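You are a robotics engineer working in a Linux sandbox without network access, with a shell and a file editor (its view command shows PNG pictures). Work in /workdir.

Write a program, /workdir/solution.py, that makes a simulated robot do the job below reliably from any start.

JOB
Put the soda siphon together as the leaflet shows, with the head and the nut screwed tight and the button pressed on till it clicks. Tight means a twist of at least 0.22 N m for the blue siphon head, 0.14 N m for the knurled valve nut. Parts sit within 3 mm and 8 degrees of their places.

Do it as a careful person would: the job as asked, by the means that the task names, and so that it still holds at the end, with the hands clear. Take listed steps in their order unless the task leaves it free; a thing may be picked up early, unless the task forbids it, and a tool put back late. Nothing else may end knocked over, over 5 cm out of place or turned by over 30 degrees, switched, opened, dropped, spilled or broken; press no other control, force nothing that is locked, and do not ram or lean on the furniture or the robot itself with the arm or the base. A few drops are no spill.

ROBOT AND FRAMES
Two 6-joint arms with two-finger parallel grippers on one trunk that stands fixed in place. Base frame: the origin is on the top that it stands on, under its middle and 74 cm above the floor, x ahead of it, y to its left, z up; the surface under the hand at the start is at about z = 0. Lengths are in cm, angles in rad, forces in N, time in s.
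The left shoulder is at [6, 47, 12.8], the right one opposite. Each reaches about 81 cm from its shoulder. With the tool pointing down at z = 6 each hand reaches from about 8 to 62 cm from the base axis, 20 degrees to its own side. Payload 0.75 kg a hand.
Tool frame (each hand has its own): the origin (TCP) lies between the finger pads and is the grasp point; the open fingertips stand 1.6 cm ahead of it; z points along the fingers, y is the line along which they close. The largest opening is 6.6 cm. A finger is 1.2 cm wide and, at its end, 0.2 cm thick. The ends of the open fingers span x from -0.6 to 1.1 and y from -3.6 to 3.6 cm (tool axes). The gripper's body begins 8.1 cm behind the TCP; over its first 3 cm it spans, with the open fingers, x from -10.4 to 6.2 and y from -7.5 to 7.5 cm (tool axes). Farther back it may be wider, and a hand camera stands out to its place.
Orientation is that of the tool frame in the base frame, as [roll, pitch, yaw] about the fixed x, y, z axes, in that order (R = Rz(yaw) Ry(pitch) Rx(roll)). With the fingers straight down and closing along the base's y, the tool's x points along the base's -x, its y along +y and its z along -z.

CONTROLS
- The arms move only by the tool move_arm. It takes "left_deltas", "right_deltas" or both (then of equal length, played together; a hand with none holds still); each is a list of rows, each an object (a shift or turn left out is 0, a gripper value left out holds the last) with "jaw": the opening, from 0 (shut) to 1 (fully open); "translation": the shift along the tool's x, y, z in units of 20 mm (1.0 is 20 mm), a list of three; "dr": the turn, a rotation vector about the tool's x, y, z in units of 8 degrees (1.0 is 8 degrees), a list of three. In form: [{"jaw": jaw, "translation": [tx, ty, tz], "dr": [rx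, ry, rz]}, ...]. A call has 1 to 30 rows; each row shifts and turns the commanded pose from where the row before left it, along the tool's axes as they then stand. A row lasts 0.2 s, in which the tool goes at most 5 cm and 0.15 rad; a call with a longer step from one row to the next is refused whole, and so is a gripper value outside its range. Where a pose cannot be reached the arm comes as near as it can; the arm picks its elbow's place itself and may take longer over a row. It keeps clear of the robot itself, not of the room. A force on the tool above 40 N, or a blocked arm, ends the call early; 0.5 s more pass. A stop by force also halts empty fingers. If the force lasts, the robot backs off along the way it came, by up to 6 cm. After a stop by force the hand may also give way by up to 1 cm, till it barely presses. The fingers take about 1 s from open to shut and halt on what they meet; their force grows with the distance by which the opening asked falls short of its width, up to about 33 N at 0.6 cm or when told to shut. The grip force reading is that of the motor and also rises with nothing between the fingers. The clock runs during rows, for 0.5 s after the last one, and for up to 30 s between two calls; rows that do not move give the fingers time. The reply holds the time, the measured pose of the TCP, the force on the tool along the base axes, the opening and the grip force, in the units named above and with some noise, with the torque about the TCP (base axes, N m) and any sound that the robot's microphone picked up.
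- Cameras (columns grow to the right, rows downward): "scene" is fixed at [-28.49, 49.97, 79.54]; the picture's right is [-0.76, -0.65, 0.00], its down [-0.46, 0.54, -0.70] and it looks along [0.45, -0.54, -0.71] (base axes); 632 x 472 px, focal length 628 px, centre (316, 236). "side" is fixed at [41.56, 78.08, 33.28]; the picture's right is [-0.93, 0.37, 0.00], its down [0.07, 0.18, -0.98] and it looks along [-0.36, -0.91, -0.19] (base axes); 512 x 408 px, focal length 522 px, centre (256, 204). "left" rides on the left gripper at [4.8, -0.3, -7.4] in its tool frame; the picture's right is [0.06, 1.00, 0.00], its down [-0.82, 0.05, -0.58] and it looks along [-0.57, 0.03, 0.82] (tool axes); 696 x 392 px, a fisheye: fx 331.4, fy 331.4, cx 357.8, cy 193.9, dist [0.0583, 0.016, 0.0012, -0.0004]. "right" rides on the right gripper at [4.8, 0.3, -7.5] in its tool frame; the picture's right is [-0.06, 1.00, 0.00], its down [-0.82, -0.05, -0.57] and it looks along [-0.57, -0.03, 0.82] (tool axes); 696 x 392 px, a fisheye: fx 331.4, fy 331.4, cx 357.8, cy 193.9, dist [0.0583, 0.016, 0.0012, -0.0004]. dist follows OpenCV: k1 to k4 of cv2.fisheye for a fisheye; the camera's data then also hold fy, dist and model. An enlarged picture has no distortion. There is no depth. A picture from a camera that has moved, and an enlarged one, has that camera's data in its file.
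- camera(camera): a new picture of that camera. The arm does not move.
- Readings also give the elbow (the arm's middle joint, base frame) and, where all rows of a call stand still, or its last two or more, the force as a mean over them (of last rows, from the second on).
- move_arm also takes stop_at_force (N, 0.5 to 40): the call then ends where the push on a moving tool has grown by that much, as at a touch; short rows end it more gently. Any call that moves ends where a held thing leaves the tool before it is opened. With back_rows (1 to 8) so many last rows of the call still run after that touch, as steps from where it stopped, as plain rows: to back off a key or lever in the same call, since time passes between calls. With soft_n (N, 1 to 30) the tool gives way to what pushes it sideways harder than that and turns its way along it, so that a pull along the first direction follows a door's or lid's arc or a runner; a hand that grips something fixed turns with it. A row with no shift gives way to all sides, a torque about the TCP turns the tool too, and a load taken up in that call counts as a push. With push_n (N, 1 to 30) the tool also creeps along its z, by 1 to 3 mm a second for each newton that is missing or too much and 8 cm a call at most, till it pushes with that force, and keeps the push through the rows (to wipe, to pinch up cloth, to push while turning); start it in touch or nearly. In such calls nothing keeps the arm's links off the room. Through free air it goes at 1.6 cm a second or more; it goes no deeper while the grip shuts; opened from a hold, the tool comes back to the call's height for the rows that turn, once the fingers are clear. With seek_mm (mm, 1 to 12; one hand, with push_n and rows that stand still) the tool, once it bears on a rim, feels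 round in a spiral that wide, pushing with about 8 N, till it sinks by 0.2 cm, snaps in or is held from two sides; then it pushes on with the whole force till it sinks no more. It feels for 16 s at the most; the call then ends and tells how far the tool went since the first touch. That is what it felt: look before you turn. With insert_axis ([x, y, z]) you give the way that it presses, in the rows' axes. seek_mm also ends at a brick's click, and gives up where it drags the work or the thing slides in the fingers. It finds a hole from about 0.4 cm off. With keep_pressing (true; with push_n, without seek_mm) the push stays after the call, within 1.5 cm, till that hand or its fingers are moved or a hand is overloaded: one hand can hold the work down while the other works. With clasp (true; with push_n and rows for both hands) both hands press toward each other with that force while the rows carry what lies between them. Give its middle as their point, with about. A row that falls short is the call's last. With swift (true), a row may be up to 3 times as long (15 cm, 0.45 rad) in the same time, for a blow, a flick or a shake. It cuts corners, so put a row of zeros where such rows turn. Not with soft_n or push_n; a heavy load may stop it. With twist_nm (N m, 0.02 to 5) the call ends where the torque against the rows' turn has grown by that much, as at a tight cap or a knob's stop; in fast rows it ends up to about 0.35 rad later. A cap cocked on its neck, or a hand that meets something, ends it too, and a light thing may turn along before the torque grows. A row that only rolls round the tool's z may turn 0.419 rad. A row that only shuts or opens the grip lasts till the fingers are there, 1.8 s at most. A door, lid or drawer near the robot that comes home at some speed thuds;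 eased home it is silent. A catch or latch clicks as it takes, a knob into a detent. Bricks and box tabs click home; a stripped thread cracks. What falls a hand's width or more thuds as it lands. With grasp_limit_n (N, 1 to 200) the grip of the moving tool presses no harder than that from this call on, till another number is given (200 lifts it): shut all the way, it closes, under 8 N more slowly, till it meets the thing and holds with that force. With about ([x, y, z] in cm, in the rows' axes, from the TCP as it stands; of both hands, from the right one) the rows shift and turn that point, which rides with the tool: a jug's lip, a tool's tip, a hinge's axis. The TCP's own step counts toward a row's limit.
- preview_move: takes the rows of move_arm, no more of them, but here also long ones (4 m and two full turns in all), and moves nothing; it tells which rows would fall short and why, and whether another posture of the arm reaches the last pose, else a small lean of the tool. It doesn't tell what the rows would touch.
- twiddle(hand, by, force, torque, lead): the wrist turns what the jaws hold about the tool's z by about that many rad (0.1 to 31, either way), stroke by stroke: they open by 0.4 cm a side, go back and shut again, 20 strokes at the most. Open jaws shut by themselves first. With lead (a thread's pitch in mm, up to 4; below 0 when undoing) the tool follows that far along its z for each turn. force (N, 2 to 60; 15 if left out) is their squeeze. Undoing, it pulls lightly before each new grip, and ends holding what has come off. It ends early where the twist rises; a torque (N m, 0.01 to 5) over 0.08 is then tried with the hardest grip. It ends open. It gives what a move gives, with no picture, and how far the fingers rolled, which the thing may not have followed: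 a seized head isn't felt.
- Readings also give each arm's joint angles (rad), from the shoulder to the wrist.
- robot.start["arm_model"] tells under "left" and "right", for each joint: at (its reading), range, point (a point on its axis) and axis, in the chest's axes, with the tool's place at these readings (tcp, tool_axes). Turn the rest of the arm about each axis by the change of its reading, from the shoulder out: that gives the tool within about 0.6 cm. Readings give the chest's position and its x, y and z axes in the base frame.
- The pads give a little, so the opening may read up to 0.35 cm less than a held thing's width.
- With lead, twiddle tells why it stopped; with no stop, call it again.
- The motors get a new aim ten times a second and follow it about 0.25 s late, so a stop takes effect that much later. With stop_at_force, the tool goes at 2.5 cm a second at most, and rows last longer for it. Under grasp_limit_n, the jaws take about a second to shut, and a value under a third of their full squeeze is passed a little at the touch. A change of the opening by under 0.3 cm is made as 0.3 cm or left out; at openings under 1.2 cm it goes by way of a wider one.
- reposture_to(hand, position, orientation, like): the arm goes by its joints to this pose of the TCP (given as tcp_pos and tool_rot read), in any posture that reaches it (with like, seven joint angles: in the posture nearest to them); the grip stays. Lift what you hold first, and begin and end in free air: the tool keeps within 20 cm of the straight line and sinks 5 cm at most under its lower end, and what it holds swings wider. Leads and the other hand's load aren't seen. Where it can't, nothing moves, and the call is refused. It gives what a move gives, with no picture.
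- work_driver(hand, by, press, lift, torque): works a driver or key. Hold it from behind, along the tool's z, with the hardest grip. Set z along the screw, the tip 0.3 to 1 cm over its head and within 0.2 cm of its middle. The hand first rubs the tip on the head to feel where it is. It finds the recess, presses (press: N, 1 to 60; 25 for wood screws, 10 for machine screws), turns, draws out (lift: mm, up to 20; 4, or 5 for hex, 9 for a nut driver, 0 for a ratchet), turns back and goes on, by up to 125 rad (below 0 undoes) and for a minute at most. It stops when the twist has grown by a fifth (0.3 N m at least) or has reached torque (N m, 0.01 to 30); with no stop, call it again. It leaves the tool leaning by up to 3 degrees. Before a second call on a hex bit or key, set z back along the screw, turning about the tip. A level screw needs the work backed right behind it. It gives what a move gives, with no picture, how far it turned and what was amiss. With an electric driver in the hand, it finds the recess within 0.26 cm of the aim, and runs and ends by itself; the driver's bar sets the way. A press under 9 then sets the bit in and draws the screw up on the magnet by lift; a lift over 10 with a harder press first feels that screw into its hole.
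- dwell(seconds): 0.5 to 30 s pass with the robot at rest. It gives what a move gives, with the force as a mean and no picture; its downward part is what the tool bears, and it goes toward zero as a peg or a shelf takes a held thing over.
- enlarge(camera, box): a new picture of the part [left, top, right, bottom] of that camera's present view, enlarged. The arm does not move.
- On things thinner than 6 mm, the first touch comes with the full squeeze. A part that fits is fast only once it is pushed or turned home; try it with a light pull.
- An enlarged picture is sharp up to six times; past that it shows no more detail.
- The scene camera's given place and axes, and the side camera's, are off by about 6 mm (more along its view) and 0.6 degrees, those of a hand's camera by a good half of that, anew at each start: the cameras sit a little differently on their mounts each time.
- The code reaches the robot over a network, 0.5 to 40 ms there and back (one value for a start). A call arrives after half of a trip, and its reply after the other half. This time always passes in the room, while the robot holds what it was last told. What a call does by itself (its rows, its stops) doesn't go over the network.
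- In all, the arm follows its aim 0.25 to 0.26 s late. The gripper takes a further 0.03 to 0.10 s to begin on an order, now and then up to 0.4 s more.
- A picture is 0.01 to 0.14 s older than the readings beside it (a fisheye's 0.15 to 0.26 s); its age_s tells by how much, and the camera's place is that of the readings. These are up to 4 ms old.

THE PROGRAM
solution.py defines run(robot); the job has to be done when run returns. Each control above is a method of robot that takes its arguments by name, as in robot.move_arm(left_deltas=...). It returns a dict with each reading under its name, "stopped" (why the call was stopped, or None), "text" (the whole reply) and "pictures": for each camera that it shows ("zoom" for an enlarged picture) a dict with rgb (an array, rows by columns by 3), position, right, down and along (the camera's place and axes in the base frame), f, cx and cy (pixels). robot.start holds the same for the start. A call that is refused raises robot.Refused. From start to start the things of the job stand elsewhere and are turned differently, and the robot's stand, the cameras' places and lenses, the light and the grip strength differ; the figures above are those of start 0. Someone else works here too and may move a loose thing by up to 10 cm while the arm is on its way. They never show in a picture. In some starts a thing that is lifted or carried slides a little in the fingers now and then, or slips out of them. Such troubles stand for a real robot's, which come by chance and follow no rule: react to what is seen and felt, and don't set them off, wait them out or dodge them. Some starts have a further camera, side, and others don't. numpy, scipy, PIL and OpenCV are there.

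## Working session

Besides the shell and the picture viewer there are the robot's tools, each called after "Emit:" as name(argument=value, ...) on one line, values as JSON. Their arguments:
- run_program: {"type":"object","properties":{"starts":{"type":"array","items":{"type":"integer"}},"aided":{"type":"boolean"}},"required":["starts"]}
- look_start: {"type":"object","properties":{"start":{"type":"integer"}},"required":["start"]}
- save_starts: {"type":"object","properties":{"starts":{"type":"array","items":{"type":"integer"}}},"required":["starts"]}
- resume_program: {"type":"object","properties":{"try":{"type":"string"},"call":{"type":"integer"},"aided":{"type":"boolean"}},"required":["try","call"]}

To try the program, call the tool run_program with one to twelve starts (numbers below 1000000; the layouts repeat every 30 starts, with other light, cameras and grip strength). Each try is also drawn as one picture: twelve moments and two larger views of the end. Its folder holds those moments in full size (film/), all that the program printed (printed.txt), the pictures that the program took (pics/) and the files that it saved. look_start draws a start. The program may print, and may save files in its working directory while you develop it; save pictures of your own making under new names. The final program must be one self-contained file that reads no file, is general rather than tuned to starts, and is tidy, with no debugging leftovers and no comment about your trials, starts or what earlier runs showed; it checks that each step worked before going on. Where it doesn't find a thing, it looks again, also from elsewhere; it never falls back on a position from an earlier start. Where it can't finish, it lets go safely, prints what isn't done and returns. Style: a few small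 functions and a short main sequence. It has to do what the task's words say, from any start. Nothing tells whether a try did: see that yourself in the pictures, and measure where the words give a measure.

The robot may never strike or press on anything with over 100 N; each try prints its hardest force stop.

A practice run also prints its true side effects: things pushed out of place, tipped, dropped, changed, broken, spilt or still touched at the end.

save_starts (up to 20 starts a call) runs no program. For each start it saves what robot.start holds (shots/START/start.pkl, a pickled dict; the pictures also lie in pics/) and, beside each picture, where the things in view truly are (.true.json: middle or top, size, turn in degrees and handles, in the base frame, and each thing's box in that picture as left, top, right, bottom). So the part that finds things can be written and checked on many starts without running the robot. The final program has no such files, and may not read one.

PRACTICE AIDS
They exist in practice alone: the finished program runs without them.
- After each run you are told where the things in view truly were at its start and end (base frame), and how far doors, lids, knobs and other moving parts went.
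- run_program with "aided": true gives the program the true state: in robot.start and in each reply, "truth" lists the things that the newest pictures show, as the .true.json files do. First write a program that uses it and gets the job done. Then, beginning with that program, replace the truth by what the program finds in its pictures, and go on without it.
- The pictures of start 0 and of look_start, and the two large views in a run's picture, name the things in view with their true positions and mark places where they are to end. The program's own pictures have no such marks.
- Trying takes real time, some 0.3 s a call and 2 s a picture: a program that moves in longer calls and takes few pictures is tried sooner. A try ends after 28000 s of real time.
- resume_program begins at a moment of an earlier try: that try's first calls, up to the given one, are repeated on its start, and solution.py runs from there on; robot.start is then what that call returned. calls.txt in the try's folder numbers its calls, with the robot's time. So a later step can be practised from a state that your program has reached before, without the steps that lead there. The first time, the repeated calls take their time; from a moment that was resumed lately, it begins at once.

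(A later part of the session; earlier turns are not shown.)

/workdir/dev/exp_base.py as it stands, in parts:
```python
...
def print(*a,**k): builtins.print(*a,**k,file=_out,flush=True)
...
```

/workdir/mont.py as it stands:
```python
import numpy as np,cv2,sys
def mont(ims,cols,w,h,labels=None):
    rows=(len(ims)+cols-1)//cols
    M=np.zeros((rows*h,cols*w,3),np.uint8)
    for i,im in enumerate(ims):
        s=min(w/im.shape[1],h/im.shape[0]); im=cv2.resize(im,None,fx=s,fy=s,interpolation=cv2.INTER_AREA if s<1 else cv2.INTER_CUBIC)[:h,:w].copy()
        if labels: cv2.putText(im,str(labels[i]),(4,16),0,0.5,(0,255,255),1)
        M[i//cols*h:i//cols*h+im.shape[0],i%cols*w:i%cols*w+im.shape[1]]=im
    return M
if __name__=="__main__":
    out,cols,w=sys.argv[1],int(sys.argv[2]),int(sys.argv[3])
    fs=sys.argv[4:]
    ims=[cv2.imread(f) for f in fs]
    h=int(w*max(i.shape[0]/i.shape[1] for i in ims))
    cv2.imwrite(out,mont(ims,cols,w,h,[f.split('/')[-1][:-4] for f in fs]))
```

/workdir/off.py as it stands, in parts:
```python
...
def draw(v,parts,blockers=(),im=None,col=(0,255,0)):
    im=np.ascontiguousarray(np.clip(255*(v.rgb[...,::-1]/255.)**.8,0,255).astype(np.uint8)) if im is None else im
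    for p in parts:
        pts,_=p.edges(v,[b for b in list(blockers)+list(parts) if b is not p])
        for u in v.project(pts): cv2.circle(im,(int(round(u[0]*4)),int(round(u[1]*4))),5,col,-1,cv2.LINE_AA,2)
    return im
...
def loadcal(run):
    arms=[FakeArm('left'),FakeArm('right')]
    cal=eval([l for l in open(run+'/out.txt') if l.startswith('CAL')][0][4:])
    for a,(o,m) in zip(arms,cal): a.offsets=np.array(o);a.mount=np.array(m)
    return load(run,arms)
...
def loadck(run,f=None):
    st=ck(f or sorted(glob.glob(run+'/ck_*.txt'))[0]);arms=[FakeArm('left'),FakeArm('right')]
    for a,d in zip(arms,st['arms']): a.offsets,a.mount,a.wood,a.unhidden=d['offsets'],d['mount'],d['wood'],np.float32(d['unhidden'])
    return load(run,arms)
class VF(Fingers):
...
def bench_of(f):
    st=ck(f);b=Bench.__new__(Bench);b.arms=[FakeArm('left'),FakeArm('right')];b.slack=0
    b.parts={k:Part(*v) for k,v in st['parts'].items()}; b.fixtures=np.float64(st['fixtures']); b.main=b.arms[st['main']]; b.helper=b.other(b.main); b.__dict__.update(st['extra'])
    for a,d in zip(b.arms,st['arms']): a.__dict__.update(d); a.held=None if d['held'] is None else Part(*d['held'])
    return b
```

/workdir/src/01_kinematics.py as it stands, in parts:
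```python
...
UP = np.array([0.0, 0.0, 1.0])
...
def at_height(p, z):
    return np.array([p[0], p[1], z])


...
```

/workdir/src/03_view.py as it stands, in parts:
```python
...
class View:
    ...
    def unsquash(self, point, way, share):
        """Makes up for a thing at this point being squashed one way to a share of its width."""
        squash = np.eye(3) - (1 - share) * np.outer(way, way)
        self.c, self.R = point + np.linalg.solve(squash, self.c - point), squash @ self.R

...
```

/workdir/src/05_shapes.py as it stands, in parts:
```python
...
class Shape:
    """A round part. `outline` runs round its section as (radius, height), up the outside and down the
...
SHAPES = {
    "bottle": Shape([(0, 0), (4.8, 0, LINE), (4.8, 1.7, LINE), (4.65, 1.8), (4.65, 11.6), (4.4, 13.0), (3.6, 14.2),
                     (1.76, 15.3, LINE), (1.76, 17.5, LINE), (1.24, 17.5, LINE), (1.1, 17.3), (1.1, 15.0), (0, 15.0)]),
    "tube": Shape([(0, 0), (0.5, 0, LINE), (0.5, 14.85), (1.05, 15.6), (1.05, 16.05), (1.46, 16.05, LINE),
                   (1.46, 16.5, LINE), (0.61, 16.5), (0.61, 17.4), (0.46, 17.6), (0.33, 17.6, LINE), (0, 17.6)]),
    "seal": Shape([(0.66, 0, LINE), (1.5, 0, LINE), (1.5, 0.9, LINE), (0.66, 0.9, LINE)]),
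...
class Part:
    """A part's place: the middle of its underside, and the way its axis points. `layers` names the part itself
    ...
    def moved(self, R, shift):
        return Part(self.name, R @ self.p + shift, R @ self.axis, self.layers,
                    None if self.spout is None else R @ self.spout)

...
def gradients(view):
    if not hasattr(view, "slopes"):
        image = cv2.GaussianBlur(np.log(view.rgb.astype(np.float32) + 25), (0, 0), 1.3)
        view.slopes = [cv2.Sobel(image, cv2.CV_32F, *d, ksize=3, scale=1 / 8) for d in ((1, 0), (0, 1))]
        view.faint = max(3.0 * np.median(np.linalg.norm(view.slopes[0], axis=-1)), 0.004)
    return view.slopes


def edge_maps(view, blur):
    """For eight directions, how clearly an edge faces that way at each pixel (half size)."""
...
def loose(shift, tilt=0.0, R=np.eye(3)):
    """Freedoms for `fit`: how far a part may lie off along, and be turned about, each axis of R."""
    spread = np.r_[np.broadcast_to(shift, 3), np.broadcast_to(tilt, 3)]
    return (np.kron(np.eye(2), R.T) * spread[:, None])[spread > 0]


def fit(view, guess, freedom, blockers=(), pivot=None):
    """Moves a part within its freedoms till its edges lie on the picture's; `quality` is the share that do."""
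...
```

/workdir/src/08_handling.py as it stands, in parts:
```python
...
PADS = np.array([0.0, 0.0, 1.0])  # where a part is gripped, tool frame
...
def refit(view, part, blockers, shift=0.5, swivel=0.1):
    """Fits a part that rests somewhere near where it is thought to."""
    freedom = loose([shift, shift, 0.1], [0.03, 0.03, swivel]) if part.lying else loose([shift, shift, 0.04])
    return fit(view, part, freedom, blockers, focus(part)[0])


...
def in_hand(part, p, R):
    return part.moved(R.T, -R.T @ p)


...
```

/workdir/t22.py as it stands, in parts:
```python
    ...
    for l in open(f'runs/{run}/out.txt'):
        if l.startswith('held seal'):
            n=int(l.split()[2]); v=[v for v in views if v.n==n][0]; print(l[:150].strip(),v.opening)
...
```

View /workdir/v/a.png

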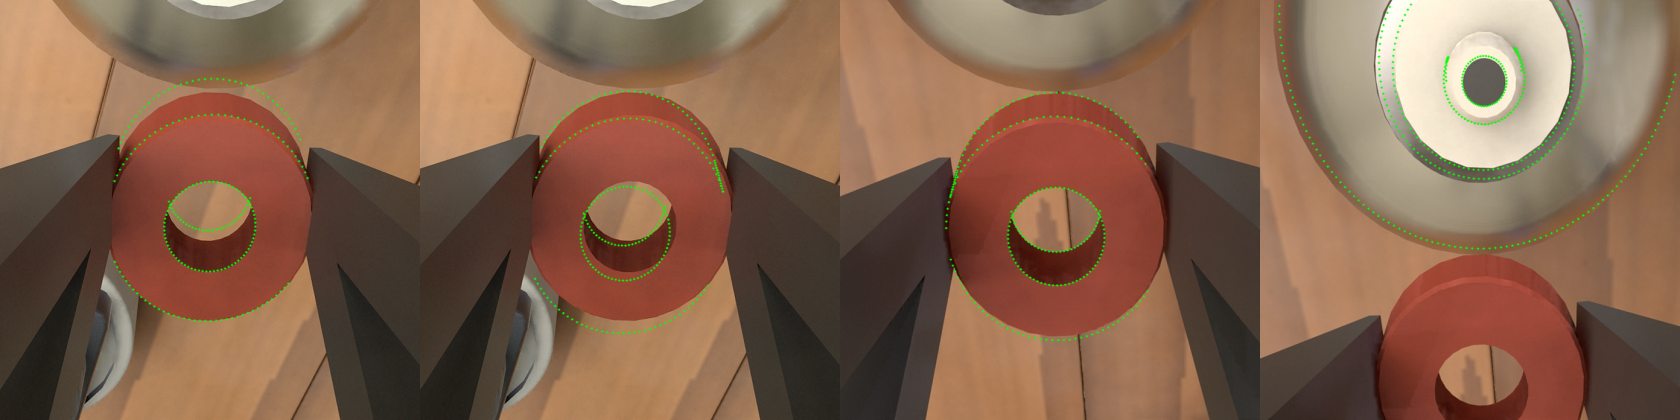

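```bash
cd /workdir && cat > t28.py <<'EOF'
from off import *
import re
for run in sorted(glob.glob('runs/02[5678]_*')):
    ls=[l for l in open(run+'/out.txt') if l.startswith('held seal')]
    if not ls: continue
    l=ls[0]; n=int(l.split()[2]); was=np.array(re.findall(r'was \[([^\]]*)\]',l)[0].split(),float)
    arms,views,truth=loadck(run); v0=[v for v in views if v.n==n][0]; p,R=v0.tool; gradients(v0); edge_maps(v0,1)
    part=Part('seal',was,-UP).moved(R,p); out=[]
    for w in (0,.1,.2,.3,.4):
        v=copy.copy(v0); f=VF(v); f.opening=2.9; v.unsquash(p,R[:,1],(v.opening+w)/3)
        g=fit(v,part,loose([.2,.1,.12],[0,0,0],R),[f],p+R@PADS); h=in_hand(g,p,R).p-was
        out.append('%.2f(%.2f %.2f)'%(g.quality,h[0],h[2]))
    print(run[5:],v0.opening,' '.join(out),'true dz %.2f'%(part.p[2]-v0.truth['seal']['centre'][2]+.45))
EOF
python3 t28.py
```

```text
025_start64 2.71 0.53(-0.08 -0.09) 0.62(-0.04 -0.18) 0.68(-0.19 0.11) 0.59(-0.21 0.14) 0.50(-0.27 0.21) true dz -0.17
025_start65 2.69 0.52(0.08 0.02) 0.54(0.08 0.02) 0.64(-0.03 0.23) 0.61(-0.06 0.27) 0.52(-0.06 0.27) true dz -0.06
025_start66 2.74 0.58(-0.02 0.09) 0.67(0.00 0.03) 0.73(-0.11 0.28) 0.61(-0.12 0.28) 0.47(-0.11 0.25) true dz 0.03
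025_start67 2.69 0.59(0.04 -0.12) 0.67(0.05 -0.14) 0.72(-0.05 0.08) 0.60(-0.09 0.15) 0.47(-0.11 0.17) true dz -0.20
025_start68 2.66 0.52(0.05 -0.11) 0.59(0.06 -0.13) 0.67(-0.02 0.03) 0.66(-0.06 0.11) 0.59(-0.13 0.19) true dz -0.23
026_start71 2.31 0.53(0.03 -0.08) 0.60(0.03 -0.07) 0.71(-0.13 0.21) 0.56(-0.14 0.21) 0.46(-0.19 0.26) true dz -0.20
026_start73 2.27 0.58(-0.04 0.00) 0.65(0.01 -0.09) 0.73(-0.08 0.12) 0.64(-0.17 0.24) 0.49(-0.18 0.26) true dz -0.07
027_start73 2.66 0.61(0.03 -0.04) 0.69(-0.02 0.07) 0.68(-0.05 0.13) 0.58(-0.13 0.24) 0.46(-0.12 0.23) true dz -0.09
028_start75 2.56 0.52(-0.19 -0.02) 0.62(-0.17 -0.07) 0.68(-0.25 0.08) 0.61(-0.29 0.17) 0.50(-0.28 0.15) true dz -0.36
028_start76 2.42 0.49(-0.00 0.15) 0.53(-0.00 0.14) 0.61(-0.05 0.27) 0.63(-0.10 0.37) 0.56(-0.17 0.48) true dz 0.12
028_start77 2.66 0.57(0.11 -0.17) 0.69(0.07 -0.09) 0.72(-0.01 0.07) 0.61(-0.09 0.18) 0.49(-0.09 0.18) true dz -0.09
028_start79 2.58 0.50(0.12 -0.12) 0.61(0.14 -0.17) 0.67(0.07 -0.05) 0.67(0.01 0.11) 0.57(-0.10 0.24) true dz -0.13
028_start80 2.55 0.52(-0.14 -0.08) 0.61(-0.11 -0.13) 0.65(-0.22 0.09) 0.56(-0.26 0.16) 0.50(-0.34 0.26) true dz -0.16
028_start82 2.57 0.57(0.04 -0.20) 0.64(0.01 -0.11) 0.67(-0.07 0.02) 0.60(-0.14 0.11) 0.45(-0.14 0.10) true dz -0.21
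```

```bash
cd /workdir && cat > t29.py <<'EOF'
from off import *
import re
data=[]
for run in sorted(glob.glob('runs/02[5678]_*')):
    ls=[l for l in open(run+'/out.txt') if l.startswith('held seal')]
    if not ls: continue
    l=ls[0]; n=int(l.split()[2]); was=np.array(re.findall(r'was \[([^\]]*)\]',l)[0].split(),float)
    arms,views,truth=loadck(run); v0=[v for v in views if v.n==n][0]; gradients(v0); edge_maps(v0,1); data.append((v0,was))
L=True
for name,o in dict(old=[(0.66, 0, L), (1.5, 0, L), (1.5, 0.9, L), (0.66, 0.9, L)],
   a=[(0.66, 0, L), (1.5, 0, L), (1.5, 0.8),(1.42,.9,L), (0.66, 0.9, L)],
   b=[(0.64, 0, L), (1.42,0),(1.5, 0.08), (1.5, 0.82),(1.42,.9,L), (0.64, 0.9, L)],
   c=[(0.62, 0, L), (1.42,0),(1.5, 0.08), (1.5, 0.82),(1.42,.9), (0.62, 0.9, L)],
   d=[(0.64, 0, L), (1.36,0),(1.48, 0.12), (1.48, 0.78),(1.36,.9), (0.64, 0.9, L)],
   e=[(0.64, 0, L), (1.46, 0, L), (1.46, 0.9, L), (0.64, 0.9, L)]).items():
  SHAPES['seal']=Shape(o)
  for w in (.15,.22,.3):
    r=[]
    for v0,was in data:
        p,R=v0.tool; part=Part('seal',was,-UP).moved(R,p)
        v=copy.copy(v0); f=VF(v); f.opening=2.9; v.unsquash(p,R[:,1],(v.opening+w)/3)
        g=fit(v,part,loose([.2,.1,.12],[0,0,0],R),[f],p+R@PADS); h=in_hand(g,p,R).p-was
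        r.append((g.quality,h[2]-(part.p[2]-v0.truth['seal']['centre'][2]+.45)))
    print(name,w,np.mean(r,0),np.std(r,0))
EOF
python3 t29.py
```

```text
old 0.15 [0.66 0.16] [0.04 0.11]
old 0.22 [0.68 0.27] [0.03 0.09]
old 0.3 [0.61 0.33] [0.03 0.07]
a 0.15 [0.67 0.06] [0.05 0.09]
a 0.22 [0.67 0.13] [0.03 0.08]
a 0.3 [0.59 0.18] [0.05 0.08]
b 0.15 [ 0.63 -0.  ] [0.05 0.08]
b 0.22 [0.64 0.06] [0.02 0.08]
b 0.3 [0.6  0.12] [0.03 0.11]
c 0.15 [0.5  0.12] [0.03 0.12]
c 0.22 [0.53 0.2 ] [0.04 0.16]
c 0.3 [0.51 0.27] [0.04 0.15]
d 0.15 [ 0.73 -0.11] [0.05 0.08]
d 0.22 [ 0.68 -0.04] [0.04 0.09]
d 0.3 [0.59 0.08] [0.07 0.12]
e 0.15 [0.61 0.02] [0.04 0.08]
e 0.22 [0.64 0.07] [0.03 0.09]
e 0.3 [0.6  0.18] [0.02 0.09]
```

```bash
cd /workdir && cat > t29.py <<'EOF'
from off import *
import re
data=[];tab=[]
for run in sorted(glob.glob('runs/02[5678]_*')):
    ls=[l for l in open(run+'/out.txt') if l.startswith('held seal')]
    if not ls: continue
    l=ls[0]; n=int(l.split()[2]); was=np.array(re.findall(r'was \[([^\]]*)\]',l)[0].split(),float)
    arms,views,truth=loadck(run); v0=[v for v in views if v.n==n][0]; gradients(v0); edge_maps(v0,1); data.append((v0,was))
    l=[l for l in open(run+'/out.txt') if l.startswith('pick seal')][0]; n=int(l.split()[2])
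    tab.append(([v for v in views if v.n==n][0],np.array(re.findall(r'\[([^\]]*)\]',l)[0].split(),float)))
L=True
k=int(sys.argv[1])
for hole,ro,ch in list(itertools.product((.63,.66),(1.47,1.5),(.06,.11,.16)))[k::2]:
  SHAPES['seal']=Shape([(hole, 0, L), (ro-ch,0),(ro, ch), (ro, .9-ch),(ro-ch,.9), (hole, 0.9, L)])
  s='%.2f %.2f %.2f table %.2f |'%(hole,ro,ch,np.mean([refit(v,Part('seal',p),[VF(v)],.3).quality for v,p in tab[::2]]))
  for w in (.12,.2):
    r=[]
    for v0,was in data:
        p,R=v0.tool; part=Part('seal',was,-UP).moved(R,p)
        v=copy.copy(v0); f=VF(v); f.opening=2.9; v.unsquash(p,R[:,1],(v.opening+w)/3)
        g=fit(v,part,loose([.2,.1,.12],[0,0,0],R),[f],p+R@PADS); h=in_hand(g,p,R).p-was
        r.append((g.quality,h[2]-(part.p[2]-v0.truth['seal']['centre'][2]+.45)))
    s+=f' {w} {np.mean(r,0)} {np.std(r,0)}'
  print(s,flush=True)
EOF
OMP_NUM_THREADS=1 python3 t29.py 0 > v/p0.txt & OMP_NUM_THREADS=1 python3 t29.py 1 > v/p1.txt; wait; sort v/p0.txt v/p1.txt
```

```text
0.63 1.47 0.06 table 0.64 | 0.12 [ 0.59 -0.04] [0.05 0.09] 0.2 [0.63 0.01] [0.03 0.11]
0.63 1.47 0.11 table 0.66 | 0.12 [ 0.66 -0.15] [0.07 0.1 ] 0.2 [ 0.67 -0.1 ] [0.03 0.09]
0.63 1.47 0.16 table 0.64 | 0.12 [ 0.64 -0.24] [0.05 0.1 ] 0.2 [ 0.59 -0.14] [0.04 0.1 ]
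0.63 1.50 0.06 table 0.66 | 0.12 [0.51 0.06] [0.03 0.11] 0.2 [0.54 0.18] [0.03 0.11]
0.63 1.50 0.11 table 0.67 | 0.12 [ 0.59 -0.01] [0.04 0.09] 0.2 [0.6  0.03] [0.02 0.1 ]
0.63 1.50 0.16 table 0.69 | 0.12 [ 0.62 -0.12] [0.04 0.1 ] 0.2 [ 0.61 -0.05] [0.03 0.09]
0.66 1.47 0.06 table 0.81 | 0.12 [ 0.81 -0.04] [0.08 0.09] 0.2 [0.78 0.06] [0.06 0.09]
0.66 1.47 0.11 table 0.75 | 0.12 [ 0.77 -0.15] [0.04 0.09] 0.2 [ 0.67 -0.03] [0.07 0.08]
0.66 1.47 0.16 table 0.70 | 0.12 [ 0.68 -0.21] [0.06 0.11] 0.2 [ 0.57 -0.03] [0.07 0.15]
0.66 1.50 0.06 table 0.92 | 0.12 [0.8  0.08] [0.1 0.1] 0.2 [0.81 0.14] [0.05 0.08]
0.66 1.50 0.11 table 0.88 | 0.12 [ 0.82 -0.01] [0.07 0.09] 0.2 [0.76 0.08] [0.05 0.09]
0.66 1.50 0.16 table 0.84 | 0.12 [ 0.76 -0.12] [0.04 0.09] 0.2 [0.65 0.02] [0.06 0.12]
```

```bash
cd /workdir && grep -h "^held" runs/02[68]*/out.txt | sed 's/terr.*//' | sort -k2,2 -s | cut -c1-140; grep -h "^stack" runs/028*/out.txt | sed 's/np.float64//' | awk '{print}' | python3 -c "
import sys,re,collections
d=collections.defaultdict(list)
for l in sys.stdin:
    d[re.findall(r\"\(\'(\w+)\",l)[0]].append(re.findall(r'\] ([\d.]+) terr',l)[0])
for k,v in d.items(): print(k,' '.join(v))"; grep -h "^bears" runs/028*/out.txt | cut -c1-70 | paste - - 
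```

```text
held button 629 [0.07 0.01 2.46] [ 0. -0. -1.] was [0.2  0.   2.13] [ 0. -0. -1.] 0.84 0.85 
held button 546 [ 0.02 -0.08  1.89] [ 0.01 -0.   -1.  ] was [ 0.09 -0.    1.92] [-0.01  0.   -1.  ] 0.84 0.84 
held button 523 [-0.08  0.02  1.96] [ 0.02 -0.   -1.  ] was [-0.02  0.    1.89] [ 0. -0. -1.] 0.86 0.87 
held button 594 [0.08 0.12 1.83] [ 0.02 -0.   -1.  ] was [0.04 0.   1.81] [ 0. -0. -1.] 0.87 0.86 
held button 536 [-0.01  0.11  1.97] [ 0.02  0.   -1.  ] was [ 0.04 -0.    1.87] [ 0.  0. -1.] 0.9 0.9 
held button 673 [-0.16  0.12  1.86] [ 0.02  0.01 -1.  ] was [-0.05 -0.    1.83] [ 0.  0. -1.] 0.88 0.87 
held head 238 [-0.47  0.13  2.32] [-0.04  0.   -1.  ] was [-0.19 -0.    2.05] [ 0.  0. -1.] 0.7 0.71 
held head 263 [0.23 0.08 2.3 ] [-0.01 -0.   -1.  ] was [-0.01 -0.    2.31] [-0.  0. -1.] 0.66 0.65 
held head 219 [0.15 0.16 2.5 ] [-0. -0. -1.] was [0.01 0.01 2.48] [ 0.   -0.01 -1.  ] 0.69 0.69 
held head 271 [-0.02 -0.05  2.44] [-0. -0. -1.] was [ 0.1  -0.    2.59] [-0.  0. -1.] 0.66 0.66 
held head 247 [ 0.05 -0.1   2.4 ] [ 0.    0.01 -1.  ] was [ 0.08 -0.    2.39] [ 0.  0. -1.] 0.67 0.66 
held head 351 [0.09 0.01 2.52] [ 0.01 -0.   -1.  ] was [0.06 0.   2.35] [ 0. -0. -1.] 0.65 0.66 
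held nut 493 [-0.15  0.2   2.12] [ 0.01 -0.01 -1.  ] was [0.03 0.   1.97] [-0. -0. -1.] 0.59 0.6 
held nut 420 [0.13 0.1  1.9 ] [-0. -0. -1.] was [-0.07  0.    1.93] [ 0. -0. -1.] 0.61 0.62 
held nut 392 [0.01 0.18 2.36] [ 0.01  0.   -1.  ] was [ 0.1  -0.    2.31] [ 0.  0. -1.] 0.61 0.62 
held nut 458 [ 0.14 -0.04  1.92] [-0.   -0.01 -1.  ] was [0.03 0.   2.03] [-0. -0. -1.] 0.62 0.63 
held nut 405 [-0.08 -0.01  2.25] [ 0. -0. -1.] was [ 0.02 -0.    2.17] [-0.  0. -1.] 0.62 0.6 
held nut 529 [0.01 0.02 2.25] [-0.11  0.   -0.99] was [-0.06 -0.    2.11] [ 0.  0. -1.] 0.6 0.6 
held pin 455 [-0.    0.02  4.76] [ 0. -0. -1.] was [0.06 0.01 4.75] [-0. -0. -1.] 0.9 0.8 
held pin 382 [-0.07 -0.08  4.65] [ 0.01 -0.   -1.  ] was [ 0.   -0.    4.61] [ 0.  0. -1.] 0.94 0.96 
held pin 330 [-0.24  0.05  4.89] [ 0.06 -0.01 -1.  ] was [-0.01  0.04  4.9 ] [-0.   -0.01 -1.  ] 0.95 0.98 
held pin 396 [0.05 0.09 4.63] [ 0.01  0.   -1.  ] was [0.1  0.01 4.6 ] [-0. -0. -1.] 0.87 0.29 
held pin 371 [-0.03  0.13  4.83] [-0.02 -0.   -1.  ] was [-0.13  0.02  4.82] [ 0.   -0.01 -1.  ] 0.94 0.96 
held pin 464 [-0.08  0.11  4.81] [ 0.01 -0.   -1.  ] was [ 0.03 -0.    4.79] [ 0.  0. -1.] 0.91 0.77 
held seal 155 [ 0.06 -0.09  1.87] [ 0.04  0.   -1.  ] was [0.13 0.   1.85] [-0. -0. -1.] 0.36 0.38 
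held seal 144 [-0.77  0.06  3.32] [ 0.14  0.   -0.99] was [0.09 0.   1.78] [-0.01 -0.   -1.  ] 0.34 0.5 
held seal 222 [-0.85  0.08  3.32] [ 0.15  0.01 -0.99] was [0.05 0.   1.83] [ 0. -0. -1.] 0.36 0.5 
held seal 168 [-0.18 -0.05  1.74] [ 0.02  0.   -1.  ] was [0.03 0.   1.78] [-0. -0. -1.] 0.64 0.66 
held seal 142 [0.28 0.06 1.59] [-0.11 -0.01 -0.99] was [0.02 0.   1.71] [ 0.01 -0.   -1.  ] 0.64 0.67 
held seal 154 [0.38 0.07 1.56] [-0.22 -0.01 -0.97] was [0.28 0.06 1.59] [-0.11 -0.01 -0.99] 0.64 0.65 
held seal 167 [0.42 0.04 1.49] [-0.31 -0.01 -0.95] was [0.38 0.07 1.56] [-0.22 -0.01 -0.97] 0.57 0.58 
held seal 182 [0.47 0.1  1.42] [-0.38 -0.01 -0.92] was [0.42 0.04 1.49] [-0.31 -0.01 -0.95] 0.59 0.59 
held seal 143 [0.04 0.03 1.64] [ 0.02 -0.01 -1.  ] was [-0.03 -0.    1.76] [-0.  0. -1.] 0.78 0.78 
held seal 165 [0.15 0.14 1.69] [ 0.03 -0.   -1.  ] was [0.06 0.   1.8 ] [-0. -0. -1.] 0.63 0.64 
held seal 143 [-0.18  0.13  1.68] [ 0.03  0.   -1.  ] was [-0.   -0.    1.72] [-0.  0. -1.] 0.67 0.69 
held seal 168 [-0.12  0.13  1.77] [ 0.03 -0.   -1.  ] was [-0.11  0.    1.93] [ 0.01 -0.   -1.  ] 0.75 0.75 
held seal 250 [-0.2   0.1   1.91] [ 0.02  0.   -1.  ] was [-0.02 -0.    1.87] [-0.  0. -1.] 0.81 0.82 
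held tube 108 [-0.01 -0.01 18.39] [ 0.  0. -1.] was [ 0.07 -0.06 18.44] [-0.  0. -1.] 0.85 0.85 
held tube 84 [-0.08 -0.09 18.52] [ 0.  0. -1.] was [ 0.05 -0.09 18.48] [ 0.    0.01 -1.  ] 0.83 0.84 
held tube 107 [-0.09  0.06 18.36] [ 0.    0.01 -1.  ] was [-0.06 -0.03 18.31] [ 0.  0. -1.] 0.78 0.79 
held tube 109 [ 0.08  0.03 18.34] [-0.    0.01 -1.  ] was [ 0.04 -0.03 18.49] [-0.  0. -1.] 0.82 0.82 
held tube 197 [-0.09  0.09 18.49] [ 0.01  0.   -1.  ] was [ 0.05 -0.1  18.45] [-0.    0.01 -1.  ] 0.84 0.84 
held tube 105 [-0.29 -0.02 18.49] [ 0.01 -0.   -1.  ] was [-0.06 -0.01 18.35] [ 0.  0. -1.] 0.77 0.78 
held tube 108 [-0.14  0.12 18.22] [ 0.01 -0.   -1.  ] was [ 0.06 -0.05 18.39] [-0.  0. -1.] 0.83 0.84 
held tube 107 [-0.03  0.02 18.2 ] [ 0.01 -0.   -1.  ] was [ 0.05  0.   18.25] [ 0. -0. -1.] 0.83 0.83 
held tube 106 [ 0.18 -0.05 18.41] [-0.01  0.01 -1.  ] was [ 0.09  0.03 18.3 ] [-0. -0. -1.] 0.82 0.83 
held tube 107 [-0.06  0.08 18.33] [ 0.01  0.   -1.  ] was [-0.05 -0.01 18.41] [ 0.01  0.   -1.  ] 0.85 0.85 
held tube 130 [ 0.   -0.04 18.5 ] [ 0.    0.01 -1.  ] was [ 0.05 -0.02 18.36] [ 0.  0. -1.] 0.8 0.8 
bottle 0.74 0.79 0.76 0.76 0.76 0.74
tube 0.48 0.52 0.53 0.64 0.48 0.49 0.45 0.43 0.53
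seal 0.53 0.53 0.55 0.59 0.65 0.67 0.57 0.63 0.47 0.62 0.62
head 0.57 0.54 0.57 0.54 0.56 0.6 0.66 0.56 0.62 0.62 0.56 0.63 0.61 0.58 0.62 0.62 0.55 0.62 0.56 0.65 0.6 0.6 0.57 0.63 0.64 0.64 0.6 0.64 0.58
pin 0.56 0.58 0.61 0.6 0.67
nut 0.54 0.6 0.59 0.58 0.58 0.64 0.61 0.59 0.54 0.53 0.51 0.63 0.64 0.64 0.66 0.63 0.63 0.62 0.62 0.57 0.55 0.62 0.65 0.64 0.66 0.66 0.65
button 0.58 0.58 0.55 0.61 0.7
bears at 1.27 [1.5, 19.1] 0 [-0.1  0.   1.5]	bears at 18.35 [18.6, 19.6] 1 [-0.1 -0.1 10.3]
bears at 16.66 [16.9, 23.5] 0 [ 0.5  1.7 11.4]	bears at 20.00 [20.2, 24.9] 0 [ 0.  -0.1 13.7]
bears at 21.67 [21.9, 23.6] 0 [ 0.   0.  13.9]	bears at 23.66 [24.0, 25.6] 1 [ 0.  0. 16.]
bears at 1.28 [1.5, 19.1] 0 [0.  0.  1.5]	bears at 19.43 [19.1, 20.0] 0 [ 0.1 -0.4 10.8]
bears at 19.45 [19.1, 20.0] 0 [-0.1 -0.3 10.8]	bears at 19.45 [19.1, 20.0] 0 [-0.2 -0.1 10.8]
bears at 19.50 [19.0, 20.3] 6 [ 0.  -0.4 10.9]	bears at 19.46 [19.1, 20.1] 3 [-0.3 -0.3 10.8]
bears at 19.44 [19.1, 20.0] 1 [-0.5 -0.1 10.8]	bears at 19.52 [19.0, 20.3] 5 [ 0.3 -0.5 10.9]
bears at 19.46 [19.1, 20.1] 1 [ 0.  -0.4 10.8]	bears at 19.47 [19.1, 20.0] 1 [-0.2 -0.4 10.8]
bears at 1.62 [1.5, 19.1] 0 [ 0.1 -0.1  1.5]	bears at 18.72 [18.6, 19.6] 1 [ 0.  -0.1 10.3]
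bears at 17.06 [16.9, 23.5] 0 [ 1.3  1.2 11.4]	bears at 20.32 [20.2, 24.9] 3 [ 0.   0.  13.8]
bears at 22.70 [22.6, 24.4] 1 [ 0.  -0.1 14.7]	bears at 21.92 [21.9, 23.6] 0 [ 0.   0.  13.9]
bears at 24.07 [24.0, 25.6] 1 [ 0.1 -0.1 16. ]	bears at 1.53 [1.5, 19.1] 0 [0.1 0.  1.5]
bears at 18.64 [18.6, 19.6] 1 [ 0.   0.  10.3]	bears at 16.94 [16.9, 23.5] 0 [ 1.4  1.  11.4]
bears at 20.18 [20.2, 24.9] 1 [ 0.   0.  13.8]	bears at 22.63 [22.6, 24.3] 0 [ 0.1  0.  14.6]
bears at 21.89 [21.9, 23.6] 0 [ 0.   0.  13.9]	bears at 23.91 [24.0, 25.6] 0 [ 0.  -0.1 16. ]
bears at 1.52 [1.5, 19.1] 0 [0.1 0.  1.5]	bears at 18.13 [18.2, 19.6] 9 [ 0.   0.  10.1]
bears at 16.92 [16.9, 23.5] 0 [ 0.   1.7 11.4]	bears at 20.19 [20.2, 24.9] 0 [-0.1  0.  13.7]
bears at 21.86 [21.9, 23.6] 0 [ 0.   0.  13.9]	bears at 23.88 [23.9, 25.6] 1 [ 0.  0. 16.]
bears at 2.19 [2.2, 19.8] 0 [-0.1  0.2  2.2]	bears at 1.73 [1.7, 19.4] 1 [0.  0.2 1.7]
bears at 17.83 [18.7, 20.7] 18 [ 0.7 -0.2 10.9]	bears at 18.53 [18.7, 19.7] 179 [ 0.1  0.1 10.4]
bears at 16.85 [16.9, 23.5] 0 [ 0.9  1.5 11.4]	bears at 20.18 [20.2, 24.9] 0 [ 0.   0.1 13.7]
bears at 22.55 [22.6, 24.4] 2 [ 0.   0.1 14.7]	bears at 21.70 [21.9, 23.6] 0 [ 0.   0.  13.9]
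bears at 23.87 [24.0, 25.6] 1 [ 0.   0.1 16. ]	
```

```bash
cd /workdir && for r in runs/02[5678]*; do echo -n "${r#runs/}: "; grep -h "^tamp" $r/out.txt | awk '{printf "%s %s %s | ", $2,$4,$5}'; echo; done; grep "shove\|tamp\|HEARD" runs/028_start75/out.txt | cut -c1-120; grep "terr" runs/028_start75/out.txt | sed 's/\[.*terr/ /' | cut -c1-60 | paste - - - | head -20
```

```text
025_start64: seal 0.54 [18.5, | seal -0.11 [17.9, | head -0.02 [16.0, | nut 0.00 [21.4, | button -0.00 [23.9, | 
025_start65: seal 0.08 [18.0, | head 0.01 [16.0, | nut 0.04 [21.4, | button 0.12 [23.9, | button 0.04 [23.9, | 
025_start66: seal -0.05 [17.9, | 
025_start67: seal -0.58 [0.0, | seal -0.58 [0.0, | seal -0.58 [0.0, | seal -0.67 [0.0, | seal -0.67 [0.0, | seal -0.67 [0.0, | seal -0.68 [0.0, | seal -0.68 [0.0, | seal -0.68 [0.0, | seal -0.73 [0.0, | seal -0.73 [0.0, | seal -0.73 [0.0, | 
025_start68: seal 0.39 [18.4, | seal -0.13 [17.9, | head -0.05 [16.0, | nut -0.04 [21.4, | button -0.06 [23.8, | 
025_start69: 
026_start70: 
026_start71: seal -0.10 [17.9, | head 0.03 [16.0, | nut 0.03 [21.4, | button 0.12 [23.9, | button 0.02 [23.8, | 
026_start72: 
026_start73: seal -0.54 [0.0, | seal -0.54 [0.0, | seal -0.54 [0.0, | seal -0.63 [-74.6, | seal -0.63 [-74.6, | seal -0.63 [-74.6, | 
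026_start74: 
026_start86: 
027_start73: seal 0.49 [18.4, | seal 0.00 [17.9, | 
028_start75: seal -0.24 [17.9, | head -0.15 [16.0, | nut -0.15 [21.4, | button -0.06 [23.9, | button -0.15 [23.8, | 
028_start76: 
028_start77: seal 0.32 [18.2, | seal 0.01 [17.9, | head 0.13 [16.0, | nut 0.18 [21.4, | button 0.22 [23.9, | button 0.14 [23.8, | 
028_start79: seal -0.03 [17.9, | head 0.06 [16.0, | nut 0.05 [21.4, | button 0.15 [24.0, | button 0.03 [23.8, | 
028_start80: seal -0.04 [17.9, | head 0.00 [16.0, | nut 0.06 [21.4, | button 0.04 [23.8, | 
028_start82: seal -0.77 [18.7, | seal -0.77 [18.7, | seal -0.77 [18.7, | seal -0.04 [17.9, | head 0.08 [16.0, | nut 0.08 [21.4, | button 0.15 [23.9, | button 0.06 [23.8, | 
[191] shove 16 p [ 2.23 19.21 20.65] F [-1.8, -13.4, 20.5]
[192] shove 16 p [ 2.27 19.3  20.35] F [-2.3, -14.6, 21.5]
[193] shove 16 p [ 2.27 19.31 20.26] F [-1.4, -14.3, 23.5]
[194] shove 16 p [ 2.27 19.33 20.26] F [-0.1, -13.4, 26.2]
tamp seal miss -0.24 [17.9, 18.8] 0 [-0.1  0.2  9.6]
[363] shove 6 p [ 2.11 19.46 24.05] F [-2.5, -13.2, 16.5]
tamp head miss -0.15 [16.0, 22.6] 0 [ 1.7  0.4 10.5]
[524] shove 6 p [ 1.26 19.6  24.55] F [-1.1, -8.9, 18.2]
tamp nut miss -0.15 [21.4, 23.1] 0 [ 0.   0.  13.5]
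[569] shove 14 p [ 1.25 19.66 27.06] F [-1.7, -10.4, 25.2]
tamp button miss -0.06 [23.9, 25.6] 1 [ 0.   0.1 16. ]
[570] HEARD snap
[570] shove 20 p [ 1.28 19.76 26.97] F [-1.5, -15.3, 33.5]
[571] shove 20 p [ 1.29 19.77 26.97] F [-3.2, -16.9, 34.5]
tamp button miss -0.15 [23.8, 25.6] 2 [ 0.   0.2 15.9]
found head   [ 0.93 -1.29  0.82] tilt 105	found bottle   [-0.31 -0.07 -0.11] tilt 0	pick bottle 71 left -0.86 0   [-0.28 -0.07 -0.15] tilt 0
pick bottle 74 left -0.86 0   [-0.28 -0.05 -0.12] tilt 0	found bottle   [-0.1   0.1  -0.16] tilt 0	found tube   [-0.32 -0.06 -0.02] tilt 0
pick tube 96 left -0.79 0   [-0.29 -0.04 -0.05] tilt 0	pick tube 99 left -0.79 0   [-0.29 -0.03 -0.04] tilt 0	held tube 105   [-0.12 -0.03 -0.24] tilt 0
stack 106   [-0.1   0.06 -0.19] tilt 0 [('bottle', 0.0, 0.0,	found seal   [-0.2   0.05 -0.09] tilt 0	pick seal 134 left -0.84 -0.3   [-0.1   0.05 -0.13] tilt 0
pick seal 137 left -0.84 -0.3   [-0.08  0.06 -0.15] tilt 0	found seal   [-0.07  0.03 -0.08] tilt 0	pick seal 158 left 0.78 0   [-0.08  0.14 -0.13] tilt 0
pick seal 161 left 0.78 0   [-0.08  0.14 -0.14] tilt 0	held seal 168   [-0.05  0.03 -0.32] tilt 1	stack 169   [-0.15  0.08 -0.08] tilt 0 [('tube', np.float64(
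stack 181   [-0.07  0.11 -0.08] tilt 0 [('seal', np.float64(	found head   [ 0.98 -1.3   0.76] tilt 105	pick head 205 right 0.74 0   [ 0.97 -1.27  0.84] tilt 105
pick head 208 right 0.74 0   [ 0.97 -1.29  0.76] tilt 105	found head   [ 1.18 -0.89  0.57] tilt 105	pick head 230 left 0.87 -0.72   [ 1.2  -0.91  0.54] tilt 105
pick head 233 left 0.87 -0.72   [ 1.25 -0.95  0.67] tilt 105	found head   [-0.84  1.6  -0.  ] tilt 0	pick head 253 left -1.42 0   [-0.82  1.58  0.01] tilt 0
pick head 256 left -1.42 0   [-0.8   1.61  0.02] tilt 0	held head 263   [-0.64 -1.58 -0.24] tilt 0	stack 264   [-0.22  0.25 -0.08] tilt 0 [('seal', 18.0, 17.9,
stack 289   [-0.15  0.1  -0.1 ] tilt 0 [('head', np.float64(	stack 302   [-0.22  0.02 -0.07] tilt 0 [('head', np.float64(	stack 320   [-0.08  0.18 -0.09] tilt 0 [('head', np.float64(
stack 338   [-0.19  0.13 -0.11] tilt 0 [('head', np.float64(	stack 352   [-0.13  0.11 -0.07] tilt 0 [('head', 16.0, 16.0,	found pin   [-0.25  0.01 -0.05] tilt 0
pick pin 373 left -0.96 0   [-0.24  0.03 -0.06] tilt 0	pick pin 376 left -0.96 0   [-0.24  0.04 -0.06] tilt 0	held pin 382   [-0.09  0.03 -0.13] tilt 0
stack 383   [-0.14  0.06 -0.06] tilt 0 [('head', 16.0, 16.0,	found nut   [-0.2   0.09 -0.04] tilt 0	pick nut 410 left -1.3 0   [-0.16  0.13 -0.04] tilt 0
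pick nut 413 left -1.3 0   [-0.14  0.11 -0.05] tilt 0	held nut 420   [-0.24  0.12 -0.27] tilt 0	stack 421   [-0.2   0.1  -0.02] tilt 0 [('pin', np.float64(2
stack 452   [-0.2   0.04 -0.07] tilt 0 [('nut', np.float64(2	stack 467   [-0.17  0.08 -0.05] tilt 0 [('nut', np.float64(2	stack 482   [-0.15  0.08 -0.1 ] tilt 0 [('nut', np.float64(2
stack 504   [-0.21  0.1  -0.09] tilt 0 [('nut', 21.4, 21.4, 	stack 515   [-0.03  0.12 -0.08] tilt 0 [('nut', 21.4, 21.4, 	found button   [-0.15  0.03  0.02] tilt 0
pick button 534 left -1.22 0   [-0.11 -0.01  0.05] tilt 0	pick button 537 left -1.22 0   [-0.11  0.02  0.05] tilt 0	held button 546   [-0.1   0.04 -0.33] tilt 0
stack 547   [-0.06  0.08 -0.07] tilt 0 [('nut', 21.4, 21.4, 	stack 562   [-0.03  0.1  -0.05] tilt 0 [('button', np.float6	
```

```bash
cd /workdir && cat > t30.py <<'EOF'
from off import *
import re
ims=[]
for run in ('028_start75','028_start77','028_start80','028_start82'):
    l=[l for l in open(f'runs/{run}/out.txt') if l.startswith('stack') and "'tube'" in l][0]; n=int(l.split()[1]); p=np.array(re.findall(r'\[([^\]]*)\]',l)[0].split(),float)
    arms,views,truth=loadck('runs/'+run); v=[v for v in views if v.n==n][0]
    f=refit(v,Part('bottle',at_height(p,{'028_start75':-.2,'028_start77':.1}.get(run,0)),layers={'bottle':0,'tube':1.5}),[VF(v)]); print(f.p,f.quality,terr:=f.p[:2]-v.truth['bottle']['centre'][:2])
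    ims.append(draw(v,[f],[VF(v)]))
cv2.imwrite('v/a.png',mont(ims,4,450,450))
EOF
python3 t30.py
```

```text
[ 2.08 19.27 -0.25] 0.5376177993060677 [-0.12  0.07]
[ 6.74 14.82  0.07] 0.5002382409572108 [ 0.14 -0.28]
[ 6.69 15.34  0.04] 0.4492676865729678 [ 0.59 -0.16]
[ 18.09 -19.71  -0.04] 0.5063596813837021 [-0.51 -0.11]
```

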